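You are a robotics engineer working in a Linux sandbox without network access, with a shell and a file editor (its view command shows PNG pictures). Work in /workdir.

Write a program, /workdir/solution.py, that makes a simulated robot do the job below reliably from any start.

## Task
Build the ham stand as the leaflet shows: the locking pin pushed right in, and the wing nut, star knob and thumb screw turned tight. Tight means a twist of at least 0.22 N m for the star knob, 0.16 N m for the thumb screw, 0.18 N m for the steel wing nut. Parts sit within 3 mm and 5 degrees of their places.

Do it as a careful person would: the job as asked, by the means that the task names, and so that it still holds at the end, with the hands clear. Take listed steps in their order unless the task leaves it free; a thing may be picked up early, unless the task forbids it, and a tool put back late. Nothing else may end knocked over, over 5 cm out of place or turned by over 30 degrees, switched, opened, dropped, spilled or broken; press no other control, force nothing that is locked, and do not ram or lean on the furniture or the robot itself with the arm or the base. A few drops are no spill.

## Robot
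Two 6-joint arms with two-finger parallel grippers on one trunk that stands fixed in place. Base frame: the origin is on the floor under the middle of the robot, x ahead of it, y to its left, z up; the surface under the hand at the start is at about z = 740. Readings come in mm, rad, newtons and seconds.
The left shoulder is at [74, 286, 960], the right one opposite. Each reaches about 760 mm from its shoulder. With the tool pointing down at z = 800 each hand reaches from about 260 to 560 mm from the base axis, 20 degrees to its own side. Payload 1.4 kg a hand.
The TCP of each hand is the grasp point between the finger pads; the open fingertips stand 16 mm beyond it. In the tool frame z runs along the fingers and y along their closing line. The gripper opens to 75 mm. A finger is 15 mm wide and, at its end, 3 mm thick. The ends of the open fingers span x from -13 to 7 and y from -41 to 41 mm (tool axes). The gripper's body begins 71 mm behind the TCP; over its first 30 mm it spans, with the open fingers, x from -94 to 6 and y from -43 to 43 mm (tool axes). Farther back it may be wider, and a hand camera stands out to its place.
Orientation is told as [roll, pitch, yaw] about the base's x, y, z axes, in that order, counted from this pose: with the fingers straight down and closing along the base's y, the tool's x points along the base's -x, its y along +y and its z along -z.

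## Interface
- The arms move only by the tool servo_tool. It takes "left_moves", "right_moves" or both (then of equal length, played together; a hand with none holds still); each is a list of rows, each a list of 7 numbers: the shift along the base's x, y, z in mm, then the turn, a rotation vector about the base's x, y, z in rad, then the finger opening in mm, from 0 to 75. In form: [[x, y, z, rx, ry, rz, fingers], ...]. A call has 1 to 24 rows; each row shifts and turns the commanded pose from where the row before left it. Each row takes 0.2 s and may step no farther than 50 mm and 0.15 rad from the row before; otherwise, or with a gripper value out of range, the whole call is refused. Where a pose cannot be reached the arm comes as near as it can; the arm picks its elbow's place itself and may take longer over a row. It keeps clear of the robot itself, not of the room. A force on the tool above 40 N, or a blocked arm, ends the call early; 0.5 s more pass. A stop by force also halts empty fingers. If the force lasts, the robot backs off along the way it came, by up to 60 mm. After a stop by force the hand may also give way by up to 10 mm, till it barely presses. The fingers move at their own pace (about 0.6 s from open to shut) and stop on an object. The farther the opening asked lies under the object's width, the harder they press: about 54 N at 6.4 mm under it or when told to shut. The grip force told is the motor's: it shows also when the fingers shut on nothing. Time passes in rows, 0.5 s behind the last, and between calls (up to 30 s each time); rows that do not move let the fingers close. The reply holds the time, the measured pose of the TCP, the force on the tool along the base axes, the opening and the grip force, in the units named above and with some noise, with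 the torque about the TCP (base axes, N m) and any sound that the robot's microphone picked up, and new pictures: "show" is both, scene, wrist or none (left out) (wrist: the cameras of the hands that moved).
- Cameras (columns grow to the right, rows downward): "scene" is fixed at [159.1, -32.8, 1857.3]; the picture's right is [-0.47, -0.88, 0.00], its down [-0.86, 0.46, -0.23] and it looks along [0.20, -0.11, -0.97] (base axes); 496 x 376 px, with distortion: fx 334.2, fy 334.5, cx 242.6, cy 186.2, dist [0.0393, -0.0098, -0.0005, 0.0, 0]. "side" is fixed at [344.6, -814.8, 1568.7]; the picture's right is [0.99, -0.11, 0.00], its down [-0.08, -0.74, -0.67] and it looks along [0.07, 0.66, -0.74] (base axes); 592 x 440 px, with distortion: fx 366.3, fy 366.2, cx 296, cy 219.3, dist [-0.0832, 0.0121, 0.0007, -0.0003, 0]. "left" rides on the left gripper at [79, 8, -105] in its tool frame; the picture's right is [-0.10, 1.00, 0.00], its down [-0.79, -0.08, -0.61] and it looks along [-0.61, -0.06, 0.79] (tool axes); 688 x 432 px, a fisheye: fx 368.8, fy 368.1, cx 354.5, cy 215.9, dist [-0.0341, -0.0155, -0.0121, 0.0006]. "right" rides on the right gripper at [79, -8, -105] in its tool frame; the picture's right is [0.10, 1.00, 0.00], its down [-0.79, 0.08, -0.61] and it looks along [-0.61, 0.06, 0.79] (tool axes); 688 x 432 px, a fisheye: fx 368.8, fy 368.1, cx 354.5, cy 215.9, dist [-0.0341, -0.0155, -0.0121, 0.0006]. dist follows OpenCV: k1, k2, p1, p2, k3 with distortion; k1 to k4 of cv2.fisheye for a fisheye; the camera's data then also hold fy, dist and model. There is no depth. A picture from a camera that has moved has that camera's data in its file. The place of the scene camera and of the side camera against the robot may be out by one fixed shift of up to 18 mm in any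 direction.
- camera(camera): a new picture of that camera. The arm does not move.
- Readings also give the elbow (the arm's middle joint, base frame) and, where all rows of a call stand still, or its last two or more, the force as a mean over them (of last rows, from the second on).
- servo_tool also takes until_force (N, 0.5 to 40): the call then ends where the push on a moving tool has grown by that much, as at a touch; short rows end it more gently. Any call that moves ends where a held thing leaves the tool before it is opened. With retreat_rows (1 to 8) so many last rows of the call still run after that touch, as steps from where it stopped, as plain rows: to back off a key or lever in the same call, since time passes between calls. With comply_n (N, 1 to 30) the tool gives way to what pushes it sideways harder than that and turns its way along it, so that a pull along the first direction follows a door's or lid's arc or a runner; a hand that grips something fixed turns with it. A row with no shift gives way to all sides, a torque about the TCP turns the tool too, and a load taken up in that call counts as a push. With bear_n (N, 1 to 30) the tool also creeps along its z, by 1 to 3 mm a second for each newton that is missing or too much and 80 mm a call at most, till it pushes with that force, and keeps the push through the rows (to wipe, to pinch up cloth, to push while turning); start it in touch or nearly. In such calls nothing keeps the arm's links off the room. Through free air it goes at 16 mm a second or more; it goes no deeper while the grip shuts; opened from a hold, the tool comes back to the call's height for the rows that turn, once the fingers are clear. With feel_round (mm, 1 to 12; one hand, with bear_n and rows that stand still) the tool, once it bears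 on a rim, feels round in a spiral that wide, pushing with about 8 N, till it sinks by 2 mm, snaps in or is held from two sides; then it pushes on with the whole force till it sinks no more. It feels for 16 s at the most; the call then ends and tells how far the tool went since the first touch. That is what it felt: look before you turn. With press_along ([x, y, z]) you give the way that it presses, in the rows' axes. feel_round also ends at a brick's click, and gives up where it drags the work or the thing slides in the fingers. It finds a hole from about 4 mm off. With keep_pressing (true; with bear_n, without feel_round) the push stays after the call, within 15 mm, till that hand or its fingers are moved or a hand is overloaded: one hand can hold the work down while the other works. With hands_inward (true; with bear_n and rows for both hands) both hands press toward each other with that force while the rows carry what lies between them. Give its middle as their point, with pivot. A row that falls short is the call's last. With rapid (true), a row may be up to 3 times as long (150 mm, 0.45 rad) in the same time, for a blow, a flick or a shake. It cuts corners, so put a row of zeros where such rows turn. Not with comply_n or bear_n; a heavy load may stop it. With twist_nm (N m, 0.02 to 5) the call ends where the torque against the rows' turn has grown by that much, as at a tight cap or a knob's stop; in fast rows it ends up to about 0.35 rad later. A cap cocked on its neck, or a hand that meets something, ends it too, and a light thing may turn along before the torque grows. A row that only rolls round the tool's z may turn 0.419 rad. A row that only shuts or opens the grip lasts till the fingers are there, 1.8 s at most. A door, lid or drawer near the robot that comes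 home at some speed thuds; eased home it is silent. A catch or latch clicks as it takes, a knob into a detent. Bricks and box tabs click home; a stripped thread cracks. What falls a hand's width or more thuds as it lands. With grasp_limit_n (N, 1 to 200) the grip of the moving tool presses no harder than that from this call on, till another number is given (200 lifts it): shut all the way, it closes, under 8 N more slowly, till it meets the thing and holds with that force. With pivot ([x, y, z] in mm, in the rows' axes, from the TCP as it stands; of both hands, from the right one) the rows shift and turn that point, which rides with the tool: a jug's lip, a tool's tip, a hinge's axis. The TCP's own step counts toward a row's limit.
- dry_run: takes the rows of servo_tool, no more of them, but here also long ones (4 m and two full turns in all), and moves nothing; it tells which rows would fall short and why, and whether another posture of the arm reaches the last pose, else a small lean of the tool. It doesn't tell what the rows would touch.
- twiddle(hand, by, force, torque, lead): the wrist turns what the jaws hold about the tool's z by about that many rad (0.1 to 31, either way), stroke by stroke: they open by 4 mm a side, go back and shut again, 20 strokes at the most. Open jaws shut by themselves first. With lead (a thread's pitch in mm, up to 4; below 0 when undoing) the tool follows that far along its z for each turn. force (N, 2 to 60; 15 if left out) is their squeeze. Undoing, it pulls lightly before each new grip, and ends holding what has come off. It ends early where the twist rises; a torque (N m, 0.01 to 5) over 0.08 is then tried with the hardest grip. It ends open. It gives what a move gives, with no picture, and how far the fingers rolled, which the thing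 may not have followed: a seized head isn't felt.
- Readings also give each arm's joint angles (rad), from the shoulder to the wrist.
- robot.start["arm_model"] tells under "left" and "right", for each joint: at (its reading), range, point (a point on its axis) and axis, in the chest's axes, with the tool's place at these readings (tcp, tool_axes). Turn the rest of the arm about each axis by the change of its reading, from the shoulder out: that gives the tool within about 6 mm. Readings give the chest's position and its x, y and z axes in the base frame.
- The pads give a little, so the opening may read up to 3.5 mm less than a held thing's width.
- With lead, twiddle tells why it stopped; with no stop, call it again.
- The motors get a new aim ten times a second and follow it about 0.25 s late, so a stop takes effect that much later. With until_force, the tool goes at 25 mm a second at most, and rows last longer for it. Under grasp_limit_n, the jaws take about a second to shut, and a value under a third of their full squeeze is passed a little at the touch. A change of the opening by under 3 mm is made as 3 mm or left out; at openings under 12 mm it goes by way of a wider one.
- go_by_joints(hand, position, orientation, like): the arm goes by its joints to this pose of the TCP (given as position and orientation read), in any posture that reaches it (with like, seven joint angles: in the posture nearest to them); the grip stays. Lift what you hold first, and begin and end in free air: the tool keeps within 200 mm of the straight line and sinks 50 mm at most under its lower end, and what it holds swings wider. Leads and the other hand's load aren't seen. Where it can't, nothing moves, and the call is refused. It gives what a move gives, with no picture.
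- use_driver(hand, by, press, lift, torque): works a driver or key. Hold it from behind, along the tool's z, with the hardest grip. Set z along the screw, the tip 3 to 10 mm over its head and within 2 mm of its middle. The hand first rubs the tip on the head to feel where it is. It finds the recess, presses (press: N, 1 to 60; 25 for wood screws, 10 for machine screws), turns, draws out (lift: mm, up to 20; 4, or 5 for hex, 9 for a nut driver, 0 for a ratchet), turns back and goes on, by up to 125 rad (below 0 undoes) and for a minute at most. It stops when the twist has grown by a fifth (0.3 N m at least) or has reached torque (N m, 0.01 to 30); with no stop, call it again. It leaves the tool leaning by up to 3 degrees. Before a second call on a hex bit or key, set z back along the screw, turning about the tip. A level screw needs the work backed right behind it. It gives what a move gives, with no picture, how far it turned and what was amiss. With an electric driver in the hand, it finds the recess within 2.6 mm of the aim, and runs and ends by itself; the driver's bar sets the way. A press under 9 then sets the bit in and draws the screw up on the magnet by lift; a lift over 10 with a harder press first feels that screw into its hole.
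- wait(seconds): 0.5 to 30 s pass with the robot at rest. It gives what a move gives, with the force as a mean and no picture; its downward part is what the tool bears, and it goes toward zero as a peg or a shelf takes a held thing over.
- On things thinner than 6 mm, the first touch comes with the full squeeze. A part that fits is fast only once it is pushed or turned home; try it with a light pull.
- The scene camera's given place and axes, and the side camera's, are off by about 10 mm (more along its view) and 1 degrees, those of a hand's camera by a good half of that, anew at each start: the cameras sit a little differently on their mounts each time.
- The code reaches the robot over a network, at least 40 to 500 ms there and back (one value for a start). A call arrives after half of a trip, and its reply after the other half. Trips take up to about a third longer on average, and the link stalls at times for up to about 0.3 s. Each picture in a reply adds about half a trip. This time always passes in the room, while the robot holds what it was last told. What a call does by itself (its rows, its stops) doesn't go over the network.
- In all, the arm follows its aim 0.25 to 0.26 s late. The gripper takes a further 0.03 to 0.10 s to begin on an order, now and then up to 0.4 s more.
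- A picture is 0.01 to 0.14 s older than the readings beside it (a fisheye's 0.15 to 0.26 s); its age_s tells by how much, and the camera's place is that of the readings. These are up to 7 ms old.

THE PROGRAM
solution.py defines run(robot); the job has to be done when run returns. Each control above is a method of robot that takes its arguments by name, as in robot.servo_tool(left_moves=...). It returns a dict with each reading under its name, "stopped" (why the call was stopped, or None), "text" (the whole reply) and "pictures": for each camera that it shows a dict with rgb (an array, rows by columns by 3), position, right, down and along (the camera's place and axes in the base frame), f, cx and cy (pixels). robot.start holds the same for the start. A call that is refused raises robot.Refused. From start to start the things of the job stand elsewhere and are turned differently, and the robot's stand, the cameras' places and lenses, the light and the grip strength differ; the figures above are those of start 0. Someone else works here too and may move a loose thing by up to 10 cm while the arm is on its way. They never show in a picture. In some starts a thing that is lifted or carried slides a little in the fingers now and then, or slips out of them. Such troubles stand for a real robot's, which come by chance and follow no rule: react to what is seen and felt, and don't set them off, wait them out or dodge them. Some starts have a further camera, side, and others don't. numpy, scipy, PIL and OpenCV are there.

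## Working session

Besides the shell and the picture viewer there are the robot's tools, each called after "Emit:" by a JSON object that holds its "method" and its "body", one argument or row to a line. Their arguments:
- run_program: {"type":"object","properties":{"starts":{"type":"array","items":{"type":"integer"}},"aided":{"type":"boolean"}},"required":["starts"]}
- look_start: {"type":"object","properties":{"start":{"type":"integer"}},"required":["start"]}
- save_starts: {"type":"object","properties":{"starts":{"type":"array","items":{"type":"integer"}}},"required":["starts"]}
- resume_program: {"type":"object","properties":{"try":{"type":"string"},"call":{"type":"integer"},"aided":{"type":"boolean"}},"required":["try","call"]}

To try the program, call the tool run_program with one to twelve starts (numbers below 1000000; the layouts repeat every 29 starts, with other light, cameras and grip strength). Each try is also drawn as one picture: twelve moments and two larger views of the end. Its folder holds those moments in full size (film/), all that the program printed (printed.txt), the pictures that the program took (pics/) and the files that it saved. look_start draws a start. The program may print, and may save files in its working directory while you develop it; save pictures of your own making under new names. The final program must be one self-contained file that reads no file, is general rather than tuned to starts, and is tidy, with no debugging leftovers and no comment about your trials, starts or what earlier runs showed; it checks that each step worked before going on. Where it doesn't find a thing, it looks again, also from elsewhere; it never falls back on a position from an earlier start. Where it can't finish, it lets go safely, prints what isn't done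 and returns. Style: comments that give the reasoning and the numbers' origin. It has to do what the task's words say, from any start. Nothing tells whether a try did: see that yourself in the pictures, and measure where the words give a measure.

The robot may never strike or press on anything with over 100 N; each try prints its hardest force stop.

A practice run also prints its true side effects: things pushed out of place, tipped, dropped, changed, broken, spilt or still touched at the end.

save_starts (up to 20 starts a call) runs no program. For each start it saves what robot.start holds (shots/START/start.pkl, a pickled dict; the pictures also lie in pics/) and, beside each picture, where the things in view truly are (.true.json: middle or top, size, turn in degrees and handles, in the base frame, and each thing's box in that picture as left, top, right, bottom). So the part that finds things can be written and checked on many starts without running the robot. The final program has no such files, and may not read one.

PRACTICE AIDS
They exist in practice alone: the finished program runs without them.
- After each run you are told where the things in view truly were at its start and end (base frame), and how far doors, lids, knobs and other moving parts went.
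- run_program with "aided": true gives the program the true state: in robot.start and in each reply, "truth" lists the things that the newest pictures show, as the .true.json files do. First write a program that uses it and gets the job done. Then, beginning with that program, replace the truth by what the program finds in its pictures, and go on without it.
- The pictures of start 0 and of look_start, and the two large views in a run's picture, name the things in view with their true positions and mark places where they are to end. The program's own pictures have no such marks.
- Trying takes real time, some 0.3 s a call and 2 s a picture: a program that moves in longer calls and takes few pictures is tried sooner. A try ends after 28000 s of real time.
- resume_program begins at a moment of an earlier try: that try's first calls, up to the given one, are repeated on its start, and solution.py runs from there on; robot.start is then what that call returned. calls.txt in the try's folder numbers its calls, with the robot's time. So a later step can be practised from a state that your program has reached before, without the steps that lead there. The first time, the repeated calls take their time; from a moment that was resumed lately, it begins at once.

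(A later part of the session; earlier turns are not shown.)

```bash
cd /workdir; wc -l src/*.py; cat src/h_plans.py
```

```text
   262 src/a_geometry.py
   238 src/b_parts.py
   156 src/c_vision.py
   127 src/d_belief.py
   389 src/e_arm.py
   254 src/f_bench.py
   453 src/g_search.py
   193 src/h_plans.py
   122 src/i_hands.py
   354 src/j_fitting.py
   112 src/k_threads.py
    94 src/l_job.py
  2754 total


# ------------------------------------------------------------------ choosing grasps

BACK = pose((0, 0, -40))  # the open hand comes and goes along its fingers, from this far
LIFT = 45 * Z             # enough to draw the ring and the screw out of the holder


class Grasp:
    """The tool's pose in a part's frame, the width that it holds and how far it opens to take it."""

    def __init__(self, tool, width, depth, play, skew=0.0, cost=0.0):
        self.tool, self.width, self.depth, self.skew, self.cost = tool, width, depth, skew, cost
        self.opening = min(round(width + play + 45 * skew), OPEN)

    def holds(self, opening):
        """Whether shut fingers stand this far apart on the part. Their pads give a little."""
        return max(self.width - 5, 0.4) < opening < self.width + 2.5 + 30 * self.skew

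    def room(self, other):
        """The gap that this hand keeps as it comes, shuts, opens and goes, while another holds the same part."""
        wide, shut = hand_balls(self.opening), hand_balls(round(self.width))
        balls = np.vstack([wide, wide + (0, 0, -8, 0), wide + (0, 0, -20, 0), shut, (wide + shut) / 2])
        return (hand_body(round(other.width)).gap(apply(inv(other.tool) @ self.tool, balls[:, :3])) - balls[:, 3]).min()


@functools.lru_cache(maxsize=None)
def grasps(kind, skew=0.0):
    """All ways to hold a part. Skewed ones only serve to fetch a part that lies badly."""
    out = []
    for middle, axis, width, *tips in kind.pinches:
        across = unit(np.cross(axis, np.cross(X if abs(axis[2]) > 0.7 else Z, axis)))
        turns = [rot(skew * rot(axis * angle * DEG) @ across) for angle in range(0, 360, 45)]
        # The pads grip near their tips: the part lies 5 to 12 mm beyond the TCP.
        depths = [(5, 16, 0), (9, 16, 0.15), (12, 16 if width > 10 else 8, 0.6)]
        for turn, (depth, play, cost), sign, angle in itertools.product(
                turns if skew else turns[:1], depths, (1, -1), np.arange(0, 360, 7.5)):
            along = rot(axis * angle * DEG) @ across
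            axes = turn @ np.column_stack([np.cross(sign * axis, along), sign * axis, along])
            grasp = Grasp(pose(middle - depth * axes[:, 2], axes), width, depth, play, skew,
                          cost + norm(middle - kind.model.middle) / 50 + 4 * skew + 0.5 * len(tips))
            x, _, z = apply(inv(grasp.tool), np.reshape(tips, (-1, 3))).T
            if (np.min([16 - z, 7 - x, x - np.interp(-z, -FINGER_Z, FINGER_BACK)], axis=0) < 1.2).any():
                continue
            wide = hand_balls(grasp.opening)
            balls = np.vstack([wide, wide + (0, 0, -20, 0), wide if skew else hand_balls(round(width + 4))])
            if (kind.model.gap(apply(grasp.tool, balls[:, :3])) - balls[:, 3]).min() > 0:
                out.append(grasp)
    return out


@functools.lru_cache(maxsize=None)
def pokes():
    """All ways to set the shut fingertips on the end of the pin's head. The straighter, the stiffer the arm."""
    out = []
    for axes in Rotation.random(3000, 0).as_matrix():
        tool = pose((0, -25.7, 0) - axes @ (2, 0, 16), axes)
        points = apply(tool, hand_balls(0)[:, :3])
        beyond = points[(abs(points[:, [0, 2]]) < 11).all(axis=1), 1].max() + 25.7
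        if axes[2, 2] < 0 and beyond < 6:
            out.append(Grasp(shifted(tool, -beyond * Y), 0, 16, 0, cost=2 * (1 - axes[1, 2])))
    return out


class Planner:
    """Weighs grasps by how well the arms reach them and how free the hand stays."""

    def __init__(self, bench):
        self.bench, self.rng, self.tried = bench, bench.rng, []

    def wear(self, thing, arm, holds):
        """A grasp that has been tried before, and its neighbours, cost more, so that a new attempt differs."""
        tools, costs = np.array([grasp.tool for grasp in holds]), np.zeros(len(holds))
        for old in (grasp.tool for what, hand, grasp in self.tried if (what, hand) == (thing, arm)):
            costs += np.exp(-(((tools - old)[:, :3] * (2, 2, 2, 0.07)) ** 2).sum(axis=(1, 2)))
        return costs + [grasp.cost for grasp in holds]

    def costs(self, arm, thing, tools, openings, shift, give=0):
        """The cost of holding a thing at each tool pose, of moving it by shift and of coming or leaving empty.

        openings has two columns: the fingers open, and shut on the thing. The hand may brush other things by give mm.
        """
        joints, room = arm.solve(np.array([tools, tools @ BACK, shifted(tools, shift)]))
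        room = room.min(axis=0)
        gaps, ignore = np.where(room > 0.04, np.inf, 0), (thing, self.bench.other(arm))
        for stage, shut in ((0, 0), (1, 0), (2, 1), (0, 1)):
            for opening in np.unique(openings[:, shut]):
                index = np.flatnonzero((openings[:, shut] == opening) & (gaps > 0.9))
                if len(index):
                    gaps[index] = np.minimum(gaps[index], self.bench.clearance(arm, joints[stage, index], opening, ignore) + give)
        return np.where(gaps > 0.9, 0.1 / room.clip(0.04) + 1.5 / gaps.clip(0.9), np.inf)

    def table(self, arm, thing, holds, poses, shift, allowed=True, give=0):
        """Costs for each pose of the thing (rows) and each of some grasps (columns)."""
        tools, openings = np.array([grasp.tool for grasp in holds]), np.array([(grasp.opening, grasp.width) for grasp in holds])
        out = np.full((len(poses), len(holds)), np.inf)
        rows, columns = np.nonzero(np.broadcast_to(allowed, out.shape))
        for first in range(0, len(rows), 3000):
            i, j = rows[first:first + 3000], columns[first:first + 3000]
            out[i, j] = self.costs(arm, thing, np.array(poses)[i] @ tools[j], openings[j], shift, give)
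        return out

    def spots(self, thing, ways=None):
        """Free places on the near half of the table, in random order, for all safe ways of lying or for these.

        For a thing in a hand they are in reach of its grip. A small thing needs room for the hand that comes for it.
        """
        bench, kind, count = self.bench, thing.kind, 40000
        ways = np.array([shifted(way, -apply(way, kind.model.middle) * (1, 1, 0)) for way in ways or kind.stands])
        poses = np.tile(np.eye(4), (count, 1, 1))
        poses[:, :3, :3] = about_axis(Z, self.rng.uniform(0, 2 * np.pi, count))
        poses[:, :2, 3] = self.rng.uniform((200, -480), (500, 450), (count, 2))
        poses = poses @ ways[self.rng.integers(len(ways), size=count)]
        if thing.parent in bench.arms:
            poses = poses[thing.parent.solve(poses @ inv(thing.local))[1] > 0.04]
        others = [(other.model, inv(other.pose)) for other in bench.things.values() if other is not thing]
        for where, room in zip(poses, np.linspace(50 if kind.small else 25, 25, len(poses))):
            skin = apply(where, kind.skin)
            if bench.top.distance(skin).max() < -40 and all(model.distance(apply(back, skin)).min() > room for model, back in others):
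                yield where

    def pickings(self, thing):
        """Grasps with the least skew that gets hold of a thing where it lies, and each able arm's costs of them."""
        for give, skew in itertools.product((0, 2.5), np.array([0, 12, 24, 36]) * DEG):
            holds = grasps(thing.kind, skew) if skew else grasps(thing.kind)
            costs = {arm: self.table(arm, thing, holds, [thing.pose], LIFT, give=give)[0] + 4 * give for arm in self.bench.arms}
            costs = {arm: row + self.wear(thing, arm, holds) for arm, row in costs.items() if row.min() < np.inf}
            if costs:
                break
        return holds, costs

    def draw(self, costs):
        """A random index, the likelier the cheaper."""
        return np.argmin(costs - self.rng.gumbel(size=len(costs)) * 0.7)

    def meeting(self, thing, giver, given, taken):
        """The cost and the thing's pose of a hand-over between two grasps."""
        bench, taker = self.bench, self.bench.other(giver)
        poses = np.tile(np.eye(4), (400, 1, 1))
        poses[:, :3, :3] = Rotation.random(400, self.rng).as_matrix()
        poses[:, :3, 3] = self.rng.uniform((300, -120, 860), (500, 120, 1050), (400, 3))
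        ends = [(giver, given), (taker, taken)]
        room = np.min([arm.solve(poses @ grasp.tool @ back)[1] for arm, grasp in ends for back in (np.eye(4), BACK)], axis=0)
        for k in np.argsort(-room)[:4]:
            if room[k] > 0.15:
                joints = {arm: arm.solve(poses[k] @ grasp.tool @ np.array([np.eye(4), BACK]))[0] for arm, grasp in ends}
                others = {bench.other(arm): (joints[arm][0], grasp.width) for arm, grasp in ends}
                if all(bench.clearance(arm, joints[arm], grasp.opening, (thing, bench.other(arm)), (thing.kind, inv(grasp.tool))).min() > 25
                       and bench.clearance(arm, joints[arm], grasp.opening, (thing,), others=others[arm]).min() > 5
                       for arm, grasp in ends):
                    return 0.2 / room[k], poses[k]
        return np.inf, None

    def choose(self, thing, ends):
        """The next leg toward a goal, where ends holds each arm's cost of each grasp there.

        Gives the hand and the grasp to take the thing with, the pose to bring it to
        if that grasp does not do for the goal, and the other hand's grasp if it takes over there.
        """
        arms, holds, (firsts, starts) = self.bench.arms, grasps(thing.kind), self.pickings(thing)
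        ends = {arm: ends[arm] + self.wear(thing, arm, holds) for arm in arms}
        least, legs, skew = min(costs.min() for costs in ends.values()), [(np.inf,)], firsts[0].skew
        ends = {arm: costs - least for arm, costs in ends.items()}
        askew = all(stand[2, :3] @ thing.pose[2, :3] < 0.9 for stand in thing.kind.stands)
        for arm in () if skew else starts:
            total = starts[arm] + ends[arm] - self.wear(thing, arm, holds)
            legs.append((total.min(), arm, holds[total.argmin()], None, None))
        for count, spot in enumerate(itertools.islice(self.spots(thing), 300 if starts else 0)):
            # A second grip costs 3; the longer the search, the less it asks.
            if min(leg[0] for leg in legs) < 3.5 + count / 25:
                break
            for arm, costs in starts.items():
                taker = self.bench.other(arm)
                for _ in range(30 if not skew and ends[taker].min() < np.inf else 0):
                    i, j = self.draw(costs), self.draw(ends[taker])
                    if holds[i].room(holds[j]) > 6 and holds[j].room(holds[i]) > 6:
                        cost, where = self.meeting(thing, arm, holds[i], holds[j])
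                        legs.append((3.5 + (costs[i] + cost + ends[taker][j]) / 2, arm, holds[i], where, holds[j]))
                        break
                if skew and spot[2, :3] @ thing.pose[2, :3] < 0.9 and not askew:
                    continue  # a skewed grip is too loose to turn the part over
                total = costs + self.table(arm, thing, firsts, [spot], LIFT, costs < np.inf, 1)[0]
                if total.min() < np.inf:
                    rest = min((ends[hand] + self.table(hand, thing, holds, [spot], LIFT, ends[hand] < np.inf)[0]).min()
                               for hand in arms)
                    # If no grip leads on from there, the part is at least brought within good reach.
                    rest = min(rest, 22 + norm(spot[:2, 3] - (330, 0)) / 100)
                    legs.append((3 + (total.min() + rest) / 2, arm, firsts[total.argmin()], spot, None))
        best = min(legs, key=lambda leg: leg[0])
        if best[0] == np.inf:
            raise Trouble(f"no hand can take the {thing.kind.name}")
        note('leg', thing.kind.name, round(best[0], 1), best[1].name, 'w', best[2].width, 'skew', round(best[2].skew, 2), 'direct' if best[3] is None else 'handover' if best[4] else 'spot')
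        return best[1:]
```

```bash
cd /workdir; cat src/e_arm.py; cat src/i_hands.py
```

```text
# ------------------------------------------------------------------ the arms
# Link lengths and joint ranges are those of robot.start["arm_model"]. The
# third of the seven joint readings never moves and is left out.

LOWER = np.array([-2.583, -1.535, 0.035, -1.535, 0.035, -2.059])
UPPER = np.array([3.019, 2.059, 3.054, 1.535, 3.106, 2.059])
TOOL_DOWN = np.diag([-1.0, 1.0, -1.0])
UPPER_ARM, FOREARM, FOREARM_BEND = 264.0, np.hypot(245, 60), np.arctan2(60, 245)
WRIST_DROP, WRIST_IN_TOOL = 74.0, np.array([-44, 0, -166.3])
OPEN = 75.0


def about_axis(axis, angle):
    return Rotation.from_rotvec(np.reshape(angle, (-1, 1)) * axis).as_matrix().reshape(*np.shape(angle), 3, 3)


def forward(side, joints):
    """Tool poses, and the shoulder, elbow, two wrist points and wrist motor, for any stack of joint angles."""
    q1, q2, q3, q4, q5, q6 = np.moveaxis(joints, -1, 0)
    yaw, fore, hand = -side * q1, q2 + q3 - np.pi / 2 - FOREARM_BEND, q2 + q3 + q4 - np.pi
    out = np.cumsum([20 + 0 * q1, UPPER_ARM * np.sin(q2), FOREARM * np.cos(fore),
                     -WRIST_DROP * np.sin(hand), 72 * np.cos(hand)], axis=0)
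    up = np.cumsum([960 + 0 * q1, UPPER_ARM * np.cos(q2), -FOREARM * np.sin(fore),
                    -WRIST_DROP * np.cos(hand), -72 * np.sin(hand)], axis=0)
    points = np.moveaxis(np.stack([60 + out * np.cos(yaw), 300 * side + out * np.sin(yaw), up], axis=-1), 0, -2)
    tools = np.zeros((*np.shape(q1), 4, 4))
    tools[..., :3, :3] = (about_axis(Z, yaw) @ about_axis(Y, hand) @ about_axis(X, side * (q5 - np.pi / 2))
                          @ about_axis(Z, side * q6) @ TOOL_DOWN)
    tools[..., :3, 3] = points[..., 3, :] - tools[..., :3, :3] @ WRIST_IN_TOOL
    tools[..., 3, 3] = 1
    return tools, points


def inverse(side, tools):
    """Joint angles for any stack of tool poses, and their room to the nearest limit (below 0: out of reach)."""
    wrist = tools[..., :3, 3] + tools[..., :3, :3] @ WRIST_IN_TOOL - (60, 300 * side, 960)
    yaw = np.arctan2(wrist[..., 1], wrist[..., 0])
    cos, sin = np.cos(yaw)[..., None], np.sin(yaw)[..., None]
    x, y, z = np.moveaxis(tools[..., :3, :3] @ TOOL_DOWN, -2, 0)
    x, y = cos * x + sin * y, cos * y - sin * x
    hand = np.arctan2(x[..., 2], z[..., 2])
    out = np.hypot(wrist[..., 0], wrist[..., 1]) - 20 + WRIST_DROP * np.sin(hand)
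    up = wrist[..., 2] + WRIST_DROP * np.cos(hand)
    fold = (out ** 2 + up ** 2 - UPPER_ARM ** 2 - FOREARM ** 2) / (2 * UPPER_ARM * FOREARM)
    elbow = np.arccos(fold.clip(-1, 1))
    q2 = np.arctan2(out, up) - np.arctan2(FOREARM * np.sin(elbow), UPPER_ARM + FOREARM * np.cos(elbow))
    q3 = elbow + FOREARM_BEND
    joints = np.stack([-side * yaw, q2, q3, wrap(hand + np.pi - q2 - q3),
                       np.pi / 2 - side * np.arcsin(y[..., 2].clip(-1, 1)),
                       side * np.arctan2(y[..., 0], y[..., 1])], axis=-1)
    # A nearly straight elbow, a wrist folded by 80 degrees and a wrist over the shoulder count as limits too.
    return joints, np.min([np.minimum(joints - LOWER, UPPER - joints).min(axis=-1), 2 * (0.95 - fold),
                           1.4 - abs(joints[..., 4] - np.pi / 2), wrist[..., 0] / 200 - 0.1], axis=0)


def jacobian(side, joints):
    """The tool's twist in its own axes for a turn of each joint."""
    tools = forward(side, joints + np.vstack([np.zeros(6), 1e-5 * np.eye(6)]))[0]
    change = inv(tools[0]) @ tools[1:] / 1e-5
    return np.vstack([change[:, :3, 3].T, change[:, 2, 1], change[:, 0, 2], change[:, 1, 0]])


def gravity(side, joints):
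    """Torque of the arm's weight on each joint in N m, from rough link masses."""
    tools, points = forward(side, joints + np.vstack([np.zeros(6), 1e-5 * np.eye(6)]))
    energy = points[..., 2] @ [0, 1.25, 0.7, 0.6, 0] + 0.7 * apply(tools, [(-40, 0, -90)])[:, 0, 2]
    return -9.81e-3 * (energy[1:] - energy[0]) / 1e-5


def tool_pose(place, yaw=0.0, pitch=0.0):
    """The fingers point down, then lean forward by pitch; then all turns about the vertical."""
    return pose(place, rot(yaw * Z) @ rot(-pitch * Y) @ TOOL_DOWN)


class Friction:
    """How far each motor trails its command: an offset that drifts, and friction either way.

    A small Kalman filter per joint learns the offset and the friction's scale.
    """

    # From slow test moves, in rad: the lag at no load and per N m, and its scatter from move to move.
    IDLE = np.array([6.5, 4, 4, 11, 11, 11]) / 1000
    PER_LOAD = np.array([0, 2.3, 2.8, 6, 12, 0]) / 1000
    SCATTER = np.array([2, 1.8, 2.8, 3.3, 2.2, 2]) / 1000

    def __init__(self, side):
        self.side = side
        self.state, self.doubt = np.tile([0.0, 1.0], (6, 1)), np.tile(np.diag([0.005, 0.2]) ** 2, (6, 1, 1))

    @property
    def offset(self):
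        return self.state[:, 0]

    def slopes(self, motors, way):
        return np.column_stack([np.ones(6), way * (self.IDLE + self.PER_LOAD * abs(gravity(self.side, motors)))])

    def lag(self, motors, way=np.zeros(6)):
        """How far the command must lead motors that go this way (-1, 1; 0 leaves them at ease)."""
        return (self.slopes(motors, way) * self.state).sum(axis=1)

    def blur(self, amount):
        self.doubt += (self.SCATTER[:, None, None] * np.diag([1, 0]) + np.diag([0, 0.005])) ** 2 * amount

    def learn(self, motors, way, lag):
        slopes = self.slopes(motors, way)
        spread = np.einsum("jab,jb->ja", self.doubt, slopes)
        gain = spread * (abs(way) / ((slopes * spread).sum(axis=1) + self.SCATTER ** 2))[:, None]
        self.state += gain * (lag - self.lag(motors, way)).clip(-0.03, 0.03)[:, None]
        self.doubt -= gain[:, :, None] * spread[:, None]


class Arm:
    """One arm, steered by the true angles of its links.

    A link stands off its motor by a zero error, by the gear's play and by
    sag; these are learnt from pictures. A motor stands off its command by
    friction; that is learnt from the readings.
    """

    # Half the play in rad, from slow test moves.
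    PLAY = np.array([3.1, 1.5, 0.5, 2.2, 5.2, 8.5]) / 1000
    # N m per rad, from pressing on the table.
    STIFFNESS = np.array([80, 80, 80, 10, 10, 10])
    # What the model leaves unexplained; it changes as a joint moves.
    WOBBLE = np.array([1.5, 1.5, 2, 3, 4, 4]) / 1000
    # To the other hand's camera its fingers are one more thing to see; they show half of their edges.
    support, unseen, slopes_in = 0.42, 0, Frame.slopes_in

    def __init__(self, robot, belief, name):
        self.robot, self.belief, self.name = robot, belief, name
        self.side = side = 1 if name == "left" else -1
        self.errors = np.concatenate([np.zeros(6), self.PLAY, np.zeros(12)])
        self.slot = belief.join(self, np.concatenate([
            [0.03] * 6, 0.4 * self.PLAY + 0.0005, [1e-6, 0.001, 0.002, 0.01, 0.01, 1e-6], self.WOBBLE]))
        # The camera's place as told; its true mount is off by some mm, most along its view.
        along = unit(np.array([-0.6094, -0.0599 * side, 0.7906]))
        down = unit(np.cross(along, [-0.0978 * side, 0.9952, 0]))
        self.told_mount = pose((79, 7.85 * side, -104.85), np.column_stack([np.cross(down, along), down, along]))
        self.camera = Frame(belief, self, self.told_mount, [3.5, 3.5, 7, 0.008, 0.008, 0.008])
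        self.slack = np.zeros(6)        # where each link is within its play, -1 to 1
        self.friction = Friction(side)
        self.held, self.grip, self.order = None, None, OPEN
        self.motors = self.read_motors(robot.start)
        self.read(robot.start)
        self.anchor()

    # -- where it is

    def read_motors(self, reply):
        axes = Rotation.from_euler("xyz", reply[self.name + "_orientation"]).as_matrix() @ TOOL_DOWN
        by_pose = inverse(self.side, pose(reply[self.name + "_position"], axes))[0]
        # Both kinds of reading carry some 0.5 mrad of noise.
        return (by_pose + np.delete(reply[self.name + "_joint angles"], 2)) / 2

    def read(self, reply):
        self.opening = reply[self.name + "_opening"]
        self.force, self.torque = np.array(reply[self.name + "_ft_force"]), np.array(reply[self.name + "_torque"])
        self.track(self.read_motors(reply))

    def track(self, motors):
        """Takes up a move of the motors: the play first, then the links follow."""
        step, self.motors = motors - self.motors, motors
        self.slack = (self.slack - step / self.errors[6:12].clip(0.0005)).clip(-1, 1)
        keep = np.exp(-abs(step) / 0.4 - np.minimum(abs(step) / 0.03, 0.2))
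        self.shake(keep, np.sqrt(1 - keep ** 2))

    def shake(self, keep=0, spread=1):
        """Keeps a share of the wobble and adds some that is new."""
        self.belief.fade(slice(self.slot.stop - 6, self.slot.stop), keep, np.diag((spread * self.WOBBLE) ** 2))
        self.errors[-6:] *= keep

    def nudge(self):
        self.shake(1, 2)

    def features(self, motors, slack):
        return np.hstack([np.eye(6), np.diag(slack), np.diag(gravity(self.side, motors)), np.eye(6)])

    @property
    def joints(self):
        return self.motors + self.features(self.motors, self.slack) @ self.errors

    @property
    def pose(self):
        return forward(self.side, self.joints)[0]

    @property
    def model(self):
        return fingers(round(2 * self.opening) / 2)

    @property
    def load(self):
        return self.held and (self.held.kind, self.held.local)

    def slopes(self):
        out = np.zeros((6, len(self.belief.covariance)))
        out[:, self.slot] = jacobian(self.side, self.joints) @ self.features(self.motors, self.slack)
        return out

    def correct(self, step):
        self.errors += step

    def solve(self, tools):
        """Link angles for tool poses, and the room that they leave the motors."""
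        joints, room = inverse(self.side, tools)
        motors = joints - self.errors[:6]
        return joints, np.minimum(room, np.minimum(motors - LOWER, UPPER - motors).min(axis=-1))

    # -- moving it

    def anchor(self):
        """Rows only add to the command, which is unknown at the start and after a stop. A move by joints sets it outright."""
        self.command, tool = self.motors, forward(self.side, self.motors)[0]
        angles = Rotation.from_matrix(tool[:3, :3] @ TOOL_DOWN).as_euler("xyz")
        try:
            self.read(self.robot.go_by_joints(hand=self.name, position=tool[:3, 3].tolist(), orientation=angles.tolist(),
                                              like=np.insert(self.motors, 2, 0).tolist()))
        except self.robot.Refused:
            note('anchor refused')
            self.friction.blur(50)

    def recover(self):
        """Over thousands of rows the command drifts from what they add up to, and that is learnt as an offset. This clears both."""
        note('recover', self.name, self.friction.offset.round(3))
        self.anchor()
        self.friction.offset[:] = 0
        self.friction.blur(5)

    def send(self, commands, opening=None, **options):
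        """Plays motor commands, a row each unless the step is too long. Returns why it stopped, if it did."""
        self.order = self.order if opening is None else opening
        steps = [self.command]
        for command in commands:
            command = command.clip(LOWER + 0.003, UPPER - 0.003)
            distance, angle = apart(*forward(self.side, np.array([steps[-1], command]))[0])
            count = int(max(distance / 42, angle / 0.125, abs(command - steps[-1]).max() / 0.125)) + 1
            steps += list(np.linspace(steps[-1], command, count + 1)[1:])
        for first in range(0, len(steps) - 1, 24):
            part = np.array(steps[first:first + 25])
            tools = forward(self.side, part)[0]
            rows = [[*(b[:3, 3] - a[:3, 3]), *rotvec(b[:3, :3] @ a[:3, :3].T), self.order]
                    for a, b in zip(tools, tools[1:])]
            reply = self.robot.servo_tool(**{self.name + "_moves": np.array(rows).tolist()}, **options)
            stopped = reply["stopped"] or next((name for name in reply if "out of reach" in name), None)
            if not stopped:
                for command in part[1:-1]:  # the way the motors took decides where the play lies
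                    low, high = (command - self.lag(command, way) for way in (1, -1))
                    if ((self.motors < low - 0.02) | (self.motors > high + 0.02)).any():
                        self.track(self.motors.clip(low - 0.02, high + 0.02))
            self.read(reply)
            self.command, self.reply = part[-1], reply
            if stopped:
                self.read(self.robot.wait(seconds=0.5))
                self.anchor()
            self.feel()
            if stopped:
                return stopped
        return None

    def feel(self):
        """The fingers tell whether what they held is still there."""
        thing = self.held
        if thing and not self.grip.holds(min(self.opening, self.grip.width)):
            if self.opening < 0.5:
                self.held = None
                thing.lose()
                raise Trouble(f"the {thing.kind.name} has slipped out of the hand")
            self.grip = Grasp(self.grip.tool, self.opening, self.grip.depth, self.grip.opening - self.opening)
            raise Trouble(f"the {thing.kind.name} has shifted in the hand")

    def sag(self, motors):
        """How far the command must lead the motors to carry what the hand holds."""
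        if not self.held:
            return 0
        tools = forward(self.side, motors + np.vstack([np.zeros(6), 1e-5 * np.eye(6)]))[0]
        heights = apply(tools, [apply(self.held.local, self.held.model.middle)])[:, 0, 2] / 1000
        return self.held.kind.weight * (heights[1:] - heights[0]) / 1e-5 / self.STIFFNESS

    def lag(self, motors, way=np.zeros(6)):
        return self.friction.lag(motors, way) + self.sag(motors)

    def commands(self, path):
        """Motor commands that take the links through these angles, and the way each motor goes last."""
        out, way, here = [], np.zeros(6), self.joints
        motors, slack = self.motors, self.slack
        for joints in path:
            moving = abs(joints - here) > 0.0003
            turn = np.where(moving, np.sign(joints - here), way)
            slack = np.where(moving, -turn, slack)
            if (turn != way).any() and not out:  # take up the friction first, so that all joints start together
                out.append(motors + self.lag(motors, turn))
            way, here = turn, np.where(moving, joints, here)
            motors = np.where(moving, joints - self.features(motors, slack) @ self.errors, motors)
            motors = np.where(moving, joints - self.features(motors, slack) @ self.errors, motors)
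            out.append(motors + self.lag(motors, way))
        return out, way, motors

    def levers(self, point):
        """How a point of the tool moves, along the base's axes, for a turn of each joint."""
        return self.pose[:3, :3] @ (adjoint(pose(-np.asarray(point, float))) @ jacobian(self.side, self.joints))[:3]

    def strain(self, force, point=(0, 0, 16)):
        """How far the command must lead the motors for a point of the tool to press with a force."""
        return force @ self.levers(point) / 1000 / self.STIFFNESS

    def follow(self, path, opening=None, free=True, lead=0.0, **options):
        """Moves along link angles. In free air the lag that remains is friction, and is learnt."""
        if not len(path):
            return "out of reach"
        start = self.motors
        commands, way, _ = self.commands(path)
        commands = [command + lead for command in commands]
        stopped = self.send(commands + commands[-1:], opening, **options)
        self.friction.blur(0.15 + 8 * norm(self.motors - start))
        if free and not stopped:
            crept = np.sign(self.motors - start) * (abs(self.motors - start) > 0.004)
            self.friction.learn(self.motors, np.where(way == 0, crept, way), self.command - self.motors - self.sag(self.motors))
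        return stopped

    def relax(self, opening=None, rows=1, **options):
        """Sets the command where the motors are, so that they neither press nor creep."""
        return self.send([self.motors + self.lag(self.motors)] * rows, opening, **options)

    def clasp(self, opening, **options):
        """Works the fingers with the arm at rest."""
        self.send([self.command] * 2, opening, **options)

    def through(self, tools):
        """Link angles through some tool poses, as far as these are in reach."""
        joints, room = self.solve(np.array(tools))
        return joints[np.minimum.accumulate(room > min(-0.01, self.solve(self.pose)[1] - 0.01))]

    def line(self, goal, step=8.0):
        """Link angles along the straight line to a tool pose."""
        start = self.pose
        distance, angle = apart(start, goal)
        count = int(max(distance / step, angle * 150 / step)) + 1
        return self.through([between(start, goal, k / count) for k in range(1, count + 1)])

    def settle(self, goal, within=0.7, point=(0, 0, 0), loose=None):
        """Brings a point of the tool within so many mm of its place at a pose near by; along loose it may miss thrice that.

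        Each joint that moves stops a little at random, so only as few of them move as it takes.
        """
        weights = np.diag([1, 1, 1, 35, 35, 35.0])
        if loose is not None:
            loose = goal[:3, :3].T @ loose
            weights[:3, :3] -= 2 / 3 * np.outer(loose, loose)
        weights = weights @ adjoint(pose(-np.asarray(point, float)))
        subsets = np.array(list(itertools.product((0, 1), repeat=6))[1:])
        for _ in range(8):
            miss = weights @ to_twist(inv(self.pose) @ goal)
            if norm(miss) < within:
                break
            slopes = weights @ jacobian(self.side, self.joints)
            steps = np.linalg.pinv(slopes * subsets[:, None]) @ miss
            scatter = (slopes ** 2).sum(axis=0) * Friction.SCATTER ** 2
            left = ((steps @ slopes.T - miss) ** 2).sum(axis=1) + subsets @ scatter
            path = np.linspace(self.joints, self.joints + steps[left.argmin()], int(norm(miss) / 8) + 2)[1:]
            if left.min() > 0.75 * miss @ miss or self.follow(path):
                break

    def nimble(self, point):
        """The joint turns that shift a point of the tool by a mm, as far as that goes without shoulder and elbow.

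        Going to and fro under their load, these two would sink.
        """
        share = np.array([0.5, 0, 0, 1, 1, 1])
        slopes = self.levers(point) * share
        return np.linalg.solve(slopes @ slopes.T + 40 ** 2 * np.eye(3), slopes) * share

    def wiggle(self, goal, way, radius, point, press=0.0):
        """Goes slowly to a pose while a point of the tool circles about the way, so that what meets a rim slips into its hole.

        The point bears along the way as if told to go press mm farther. A goal that much deeper
        would not do: the wrist gives most, and as it swings back the point would skid off.
        """
        start, shares = self.pose, np.linspace(0, 1, 23)[1:]
        radii = radius * np.minimum(1, np.minimum(4 * shares, 8 * (1 - shares)))
        circles = about_axis(way, 20 * shares + np.random.uniform(0, 2 * np.pi)) @ unit(np.cross(way, (1, 2, 3))) * radii[:, None]
        lead = self.strain(way, point)
        turns = circles @ self.nimble(point) + np.outer(np.minimum(6 * shares, 1), lead * press / (way @ self.levers(point) @ lead))
        path = self.through([between(start, goal, share) for share in shares])
        self.follow(path + turns[:len(path)], free=False)

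    def look(self):
        self.relax(rows=2, show="wrist")  # the picture is up to 0.26 s older than the readings
        return View(self.reply["pictures"][self.name])


# ------------------------------------------------------------------ taking and putting

class Hands:
    """Takes, carries and sets down parts, looking before each step."""

    def __init__(self, finder):
        self.finder, self.bench = finder, finder.bench
        self.planner = Planner(self.bench)

    def go(self, arm, tool, opening=None):
        joints, room = arm.solve(tool)
        if room < 0.01:
            raise Trouble(f"the {arm.name} arm does not reach")
        self.bench.travel(arm, joints, opening)

    def watch(self, arm, *things):
        """Looks at what the hand holds and at some more things; tells whether these were in their places."""
        view = arm.look()
        if arm.held:
            self.check_grip(arm, view)
        return self.bench.scan(arm, view, things)

    def check_grip(self, arm, view):
        """A held part may have slid or swung between the pads."""
        arm.held.nudge(0.2)
        self.bench.observe(arm, view, arm.held, wary=True)

    def close_on(self, arm, thing, grasp, stages=((16, 2), (0, 1))):
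        """Comes in by stages, each a look and then a move to so far short, within so many mm."""
        other = self.bench.other(arm)
        if not other.held:
            self.finder.park(other)
        self.planner.tried.append((thing, arm, grasp))
        self.go(arm, thing.pose @ grasp.tool @ BACK, grasp.opening)
        for back, within in stages:
            seen = self.watch(arm, thing)
            if other.held is thing:
                self.watch(other)
            # A small part may show badly, but on its host or in the other hand it is where they are.
            if not seen and (thing.parent is self.bench.table or (thing.parent.unseen and (arm.unseen or not other.held))):
                raise Trouble(f"the {thing.kind.name} is not where it was")
            arm.settle(thing.pose @ grasp.tool @ pose(-back * Z), within, grasp.depth * Z)
        arm.clasp(0)
        arm.grip = grasp
        if not grasp.holds(arm.opening):
            raise Trouble(f"the grip on the {thing.kind.name} is {arm.opening} mm wide")

    def take(self, arm, thing, grasp):
        self.close_on(arm, thing, grasp)
        # The pads centre the part and square it to themselves.
        sigma = np.array([1, 0.3, 1, 0.02, 0.04, 0.02]) + grasp.skew * np.array([3, 3, 3, 0.5, 0.5, 0.5])
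        thing.put(arm, arm.pose @ inv(grasp.tool), sigma, arm.pose @ pose(grasp.depth * Z))
        arm.held = thing
        arm.friction.blur(8)
        giver = self.bench.other(arm)
        if giver.held is thing:
            arm.relax()
            self.let_go(giver)
            self.finder.park(giver)
        else:
            arm.follow(arm.line(shifted(arm.pose, LIFT), 6))
        self.watch(arm)

    def let_go(self, arm):
        """Opens the hand at ease and draws it back."""
        arm.held = None
        arm.relax()
        arm.clasp(arm.grip.opening)
        self.bench.back_off(arm)

    def set_down(self, arm, spot):
        thing, table = arm.held, self.bench.table
        local = inv(table.pose) @ spot

        def tool(height):
            return shifted(table.pose @ local, height * Z) @ inv(thing.local)
        self.go(arm, tool(LIFT[2]))
        self.watch(arm)
        arm.settle(tool(8), 1.5)
        arm.follow(arm.line(tool(-3), 2), free=False)
        thing.lay(table.pose @ local, 3, 4 / thing.model.radius)
        self.let_go(arm)

    def put_away(self, arm):
        """Lays what a hand holds on any free spot: as it lies safely, or else as the grip allows."""
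        thing = arm.held
        anyhow = [on_table(thing.model, pose(turn=turn)) for turn in Rotation.random(200, self.bench.rng).as_matrix()]
        for ways in (None, anyhow):
            spots = np.array(list(itertools.islice(self.planner.spots(thing, ways), 500))).reshape(-1, 4, 4)
            openings = np.tile((arm.grip.opening, arm.opening), (len(spots), 1))
            costs = self.planner.costs(arm, thing, spots @ inv(thing.local), openings, LIFT, 3)
            if (costs < np.inf).any():
                self.set_down(arm, spots[costs.argmin()])
                return thing.lose() if ways else None
        raise Trouble(f"there is no place to put down the {thing.kind.name}")

    def bring_near(self, thing):
        """Lays a thing where it is easy to take."""
        self.finder.locate(thing)
        holds, costs = self.planner.pickings(thing)
        if costs:
            arm = min(costs, key=lambda arm: costs[arm].min())
            self.take(arm, thing, holds[costs[arm].argmin()])
            self.put_away(arm)

    def fetch(self, thing, ends):
        """Gets a thing into a hand with a grasp that does for its goal; gives that hand."""
        for _ in range(5):
            arm, grasp, where, taken = self.planner.choose(thing, ends)
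            self.take(arm, thing, grasp)
            if where is None:
                return arm
            if taken:
                self.go(arm, where @ inv(thing.local))
                self.watch(arm)
                self.take(self.bench.other(arm), thing, taken)
                return self.bench.other(arm)
            self.set_down(arm, where)
            self.finder.locate(thing)
        raise Trouble(f"the {thing.kind.name} does not get into a good grip")
```

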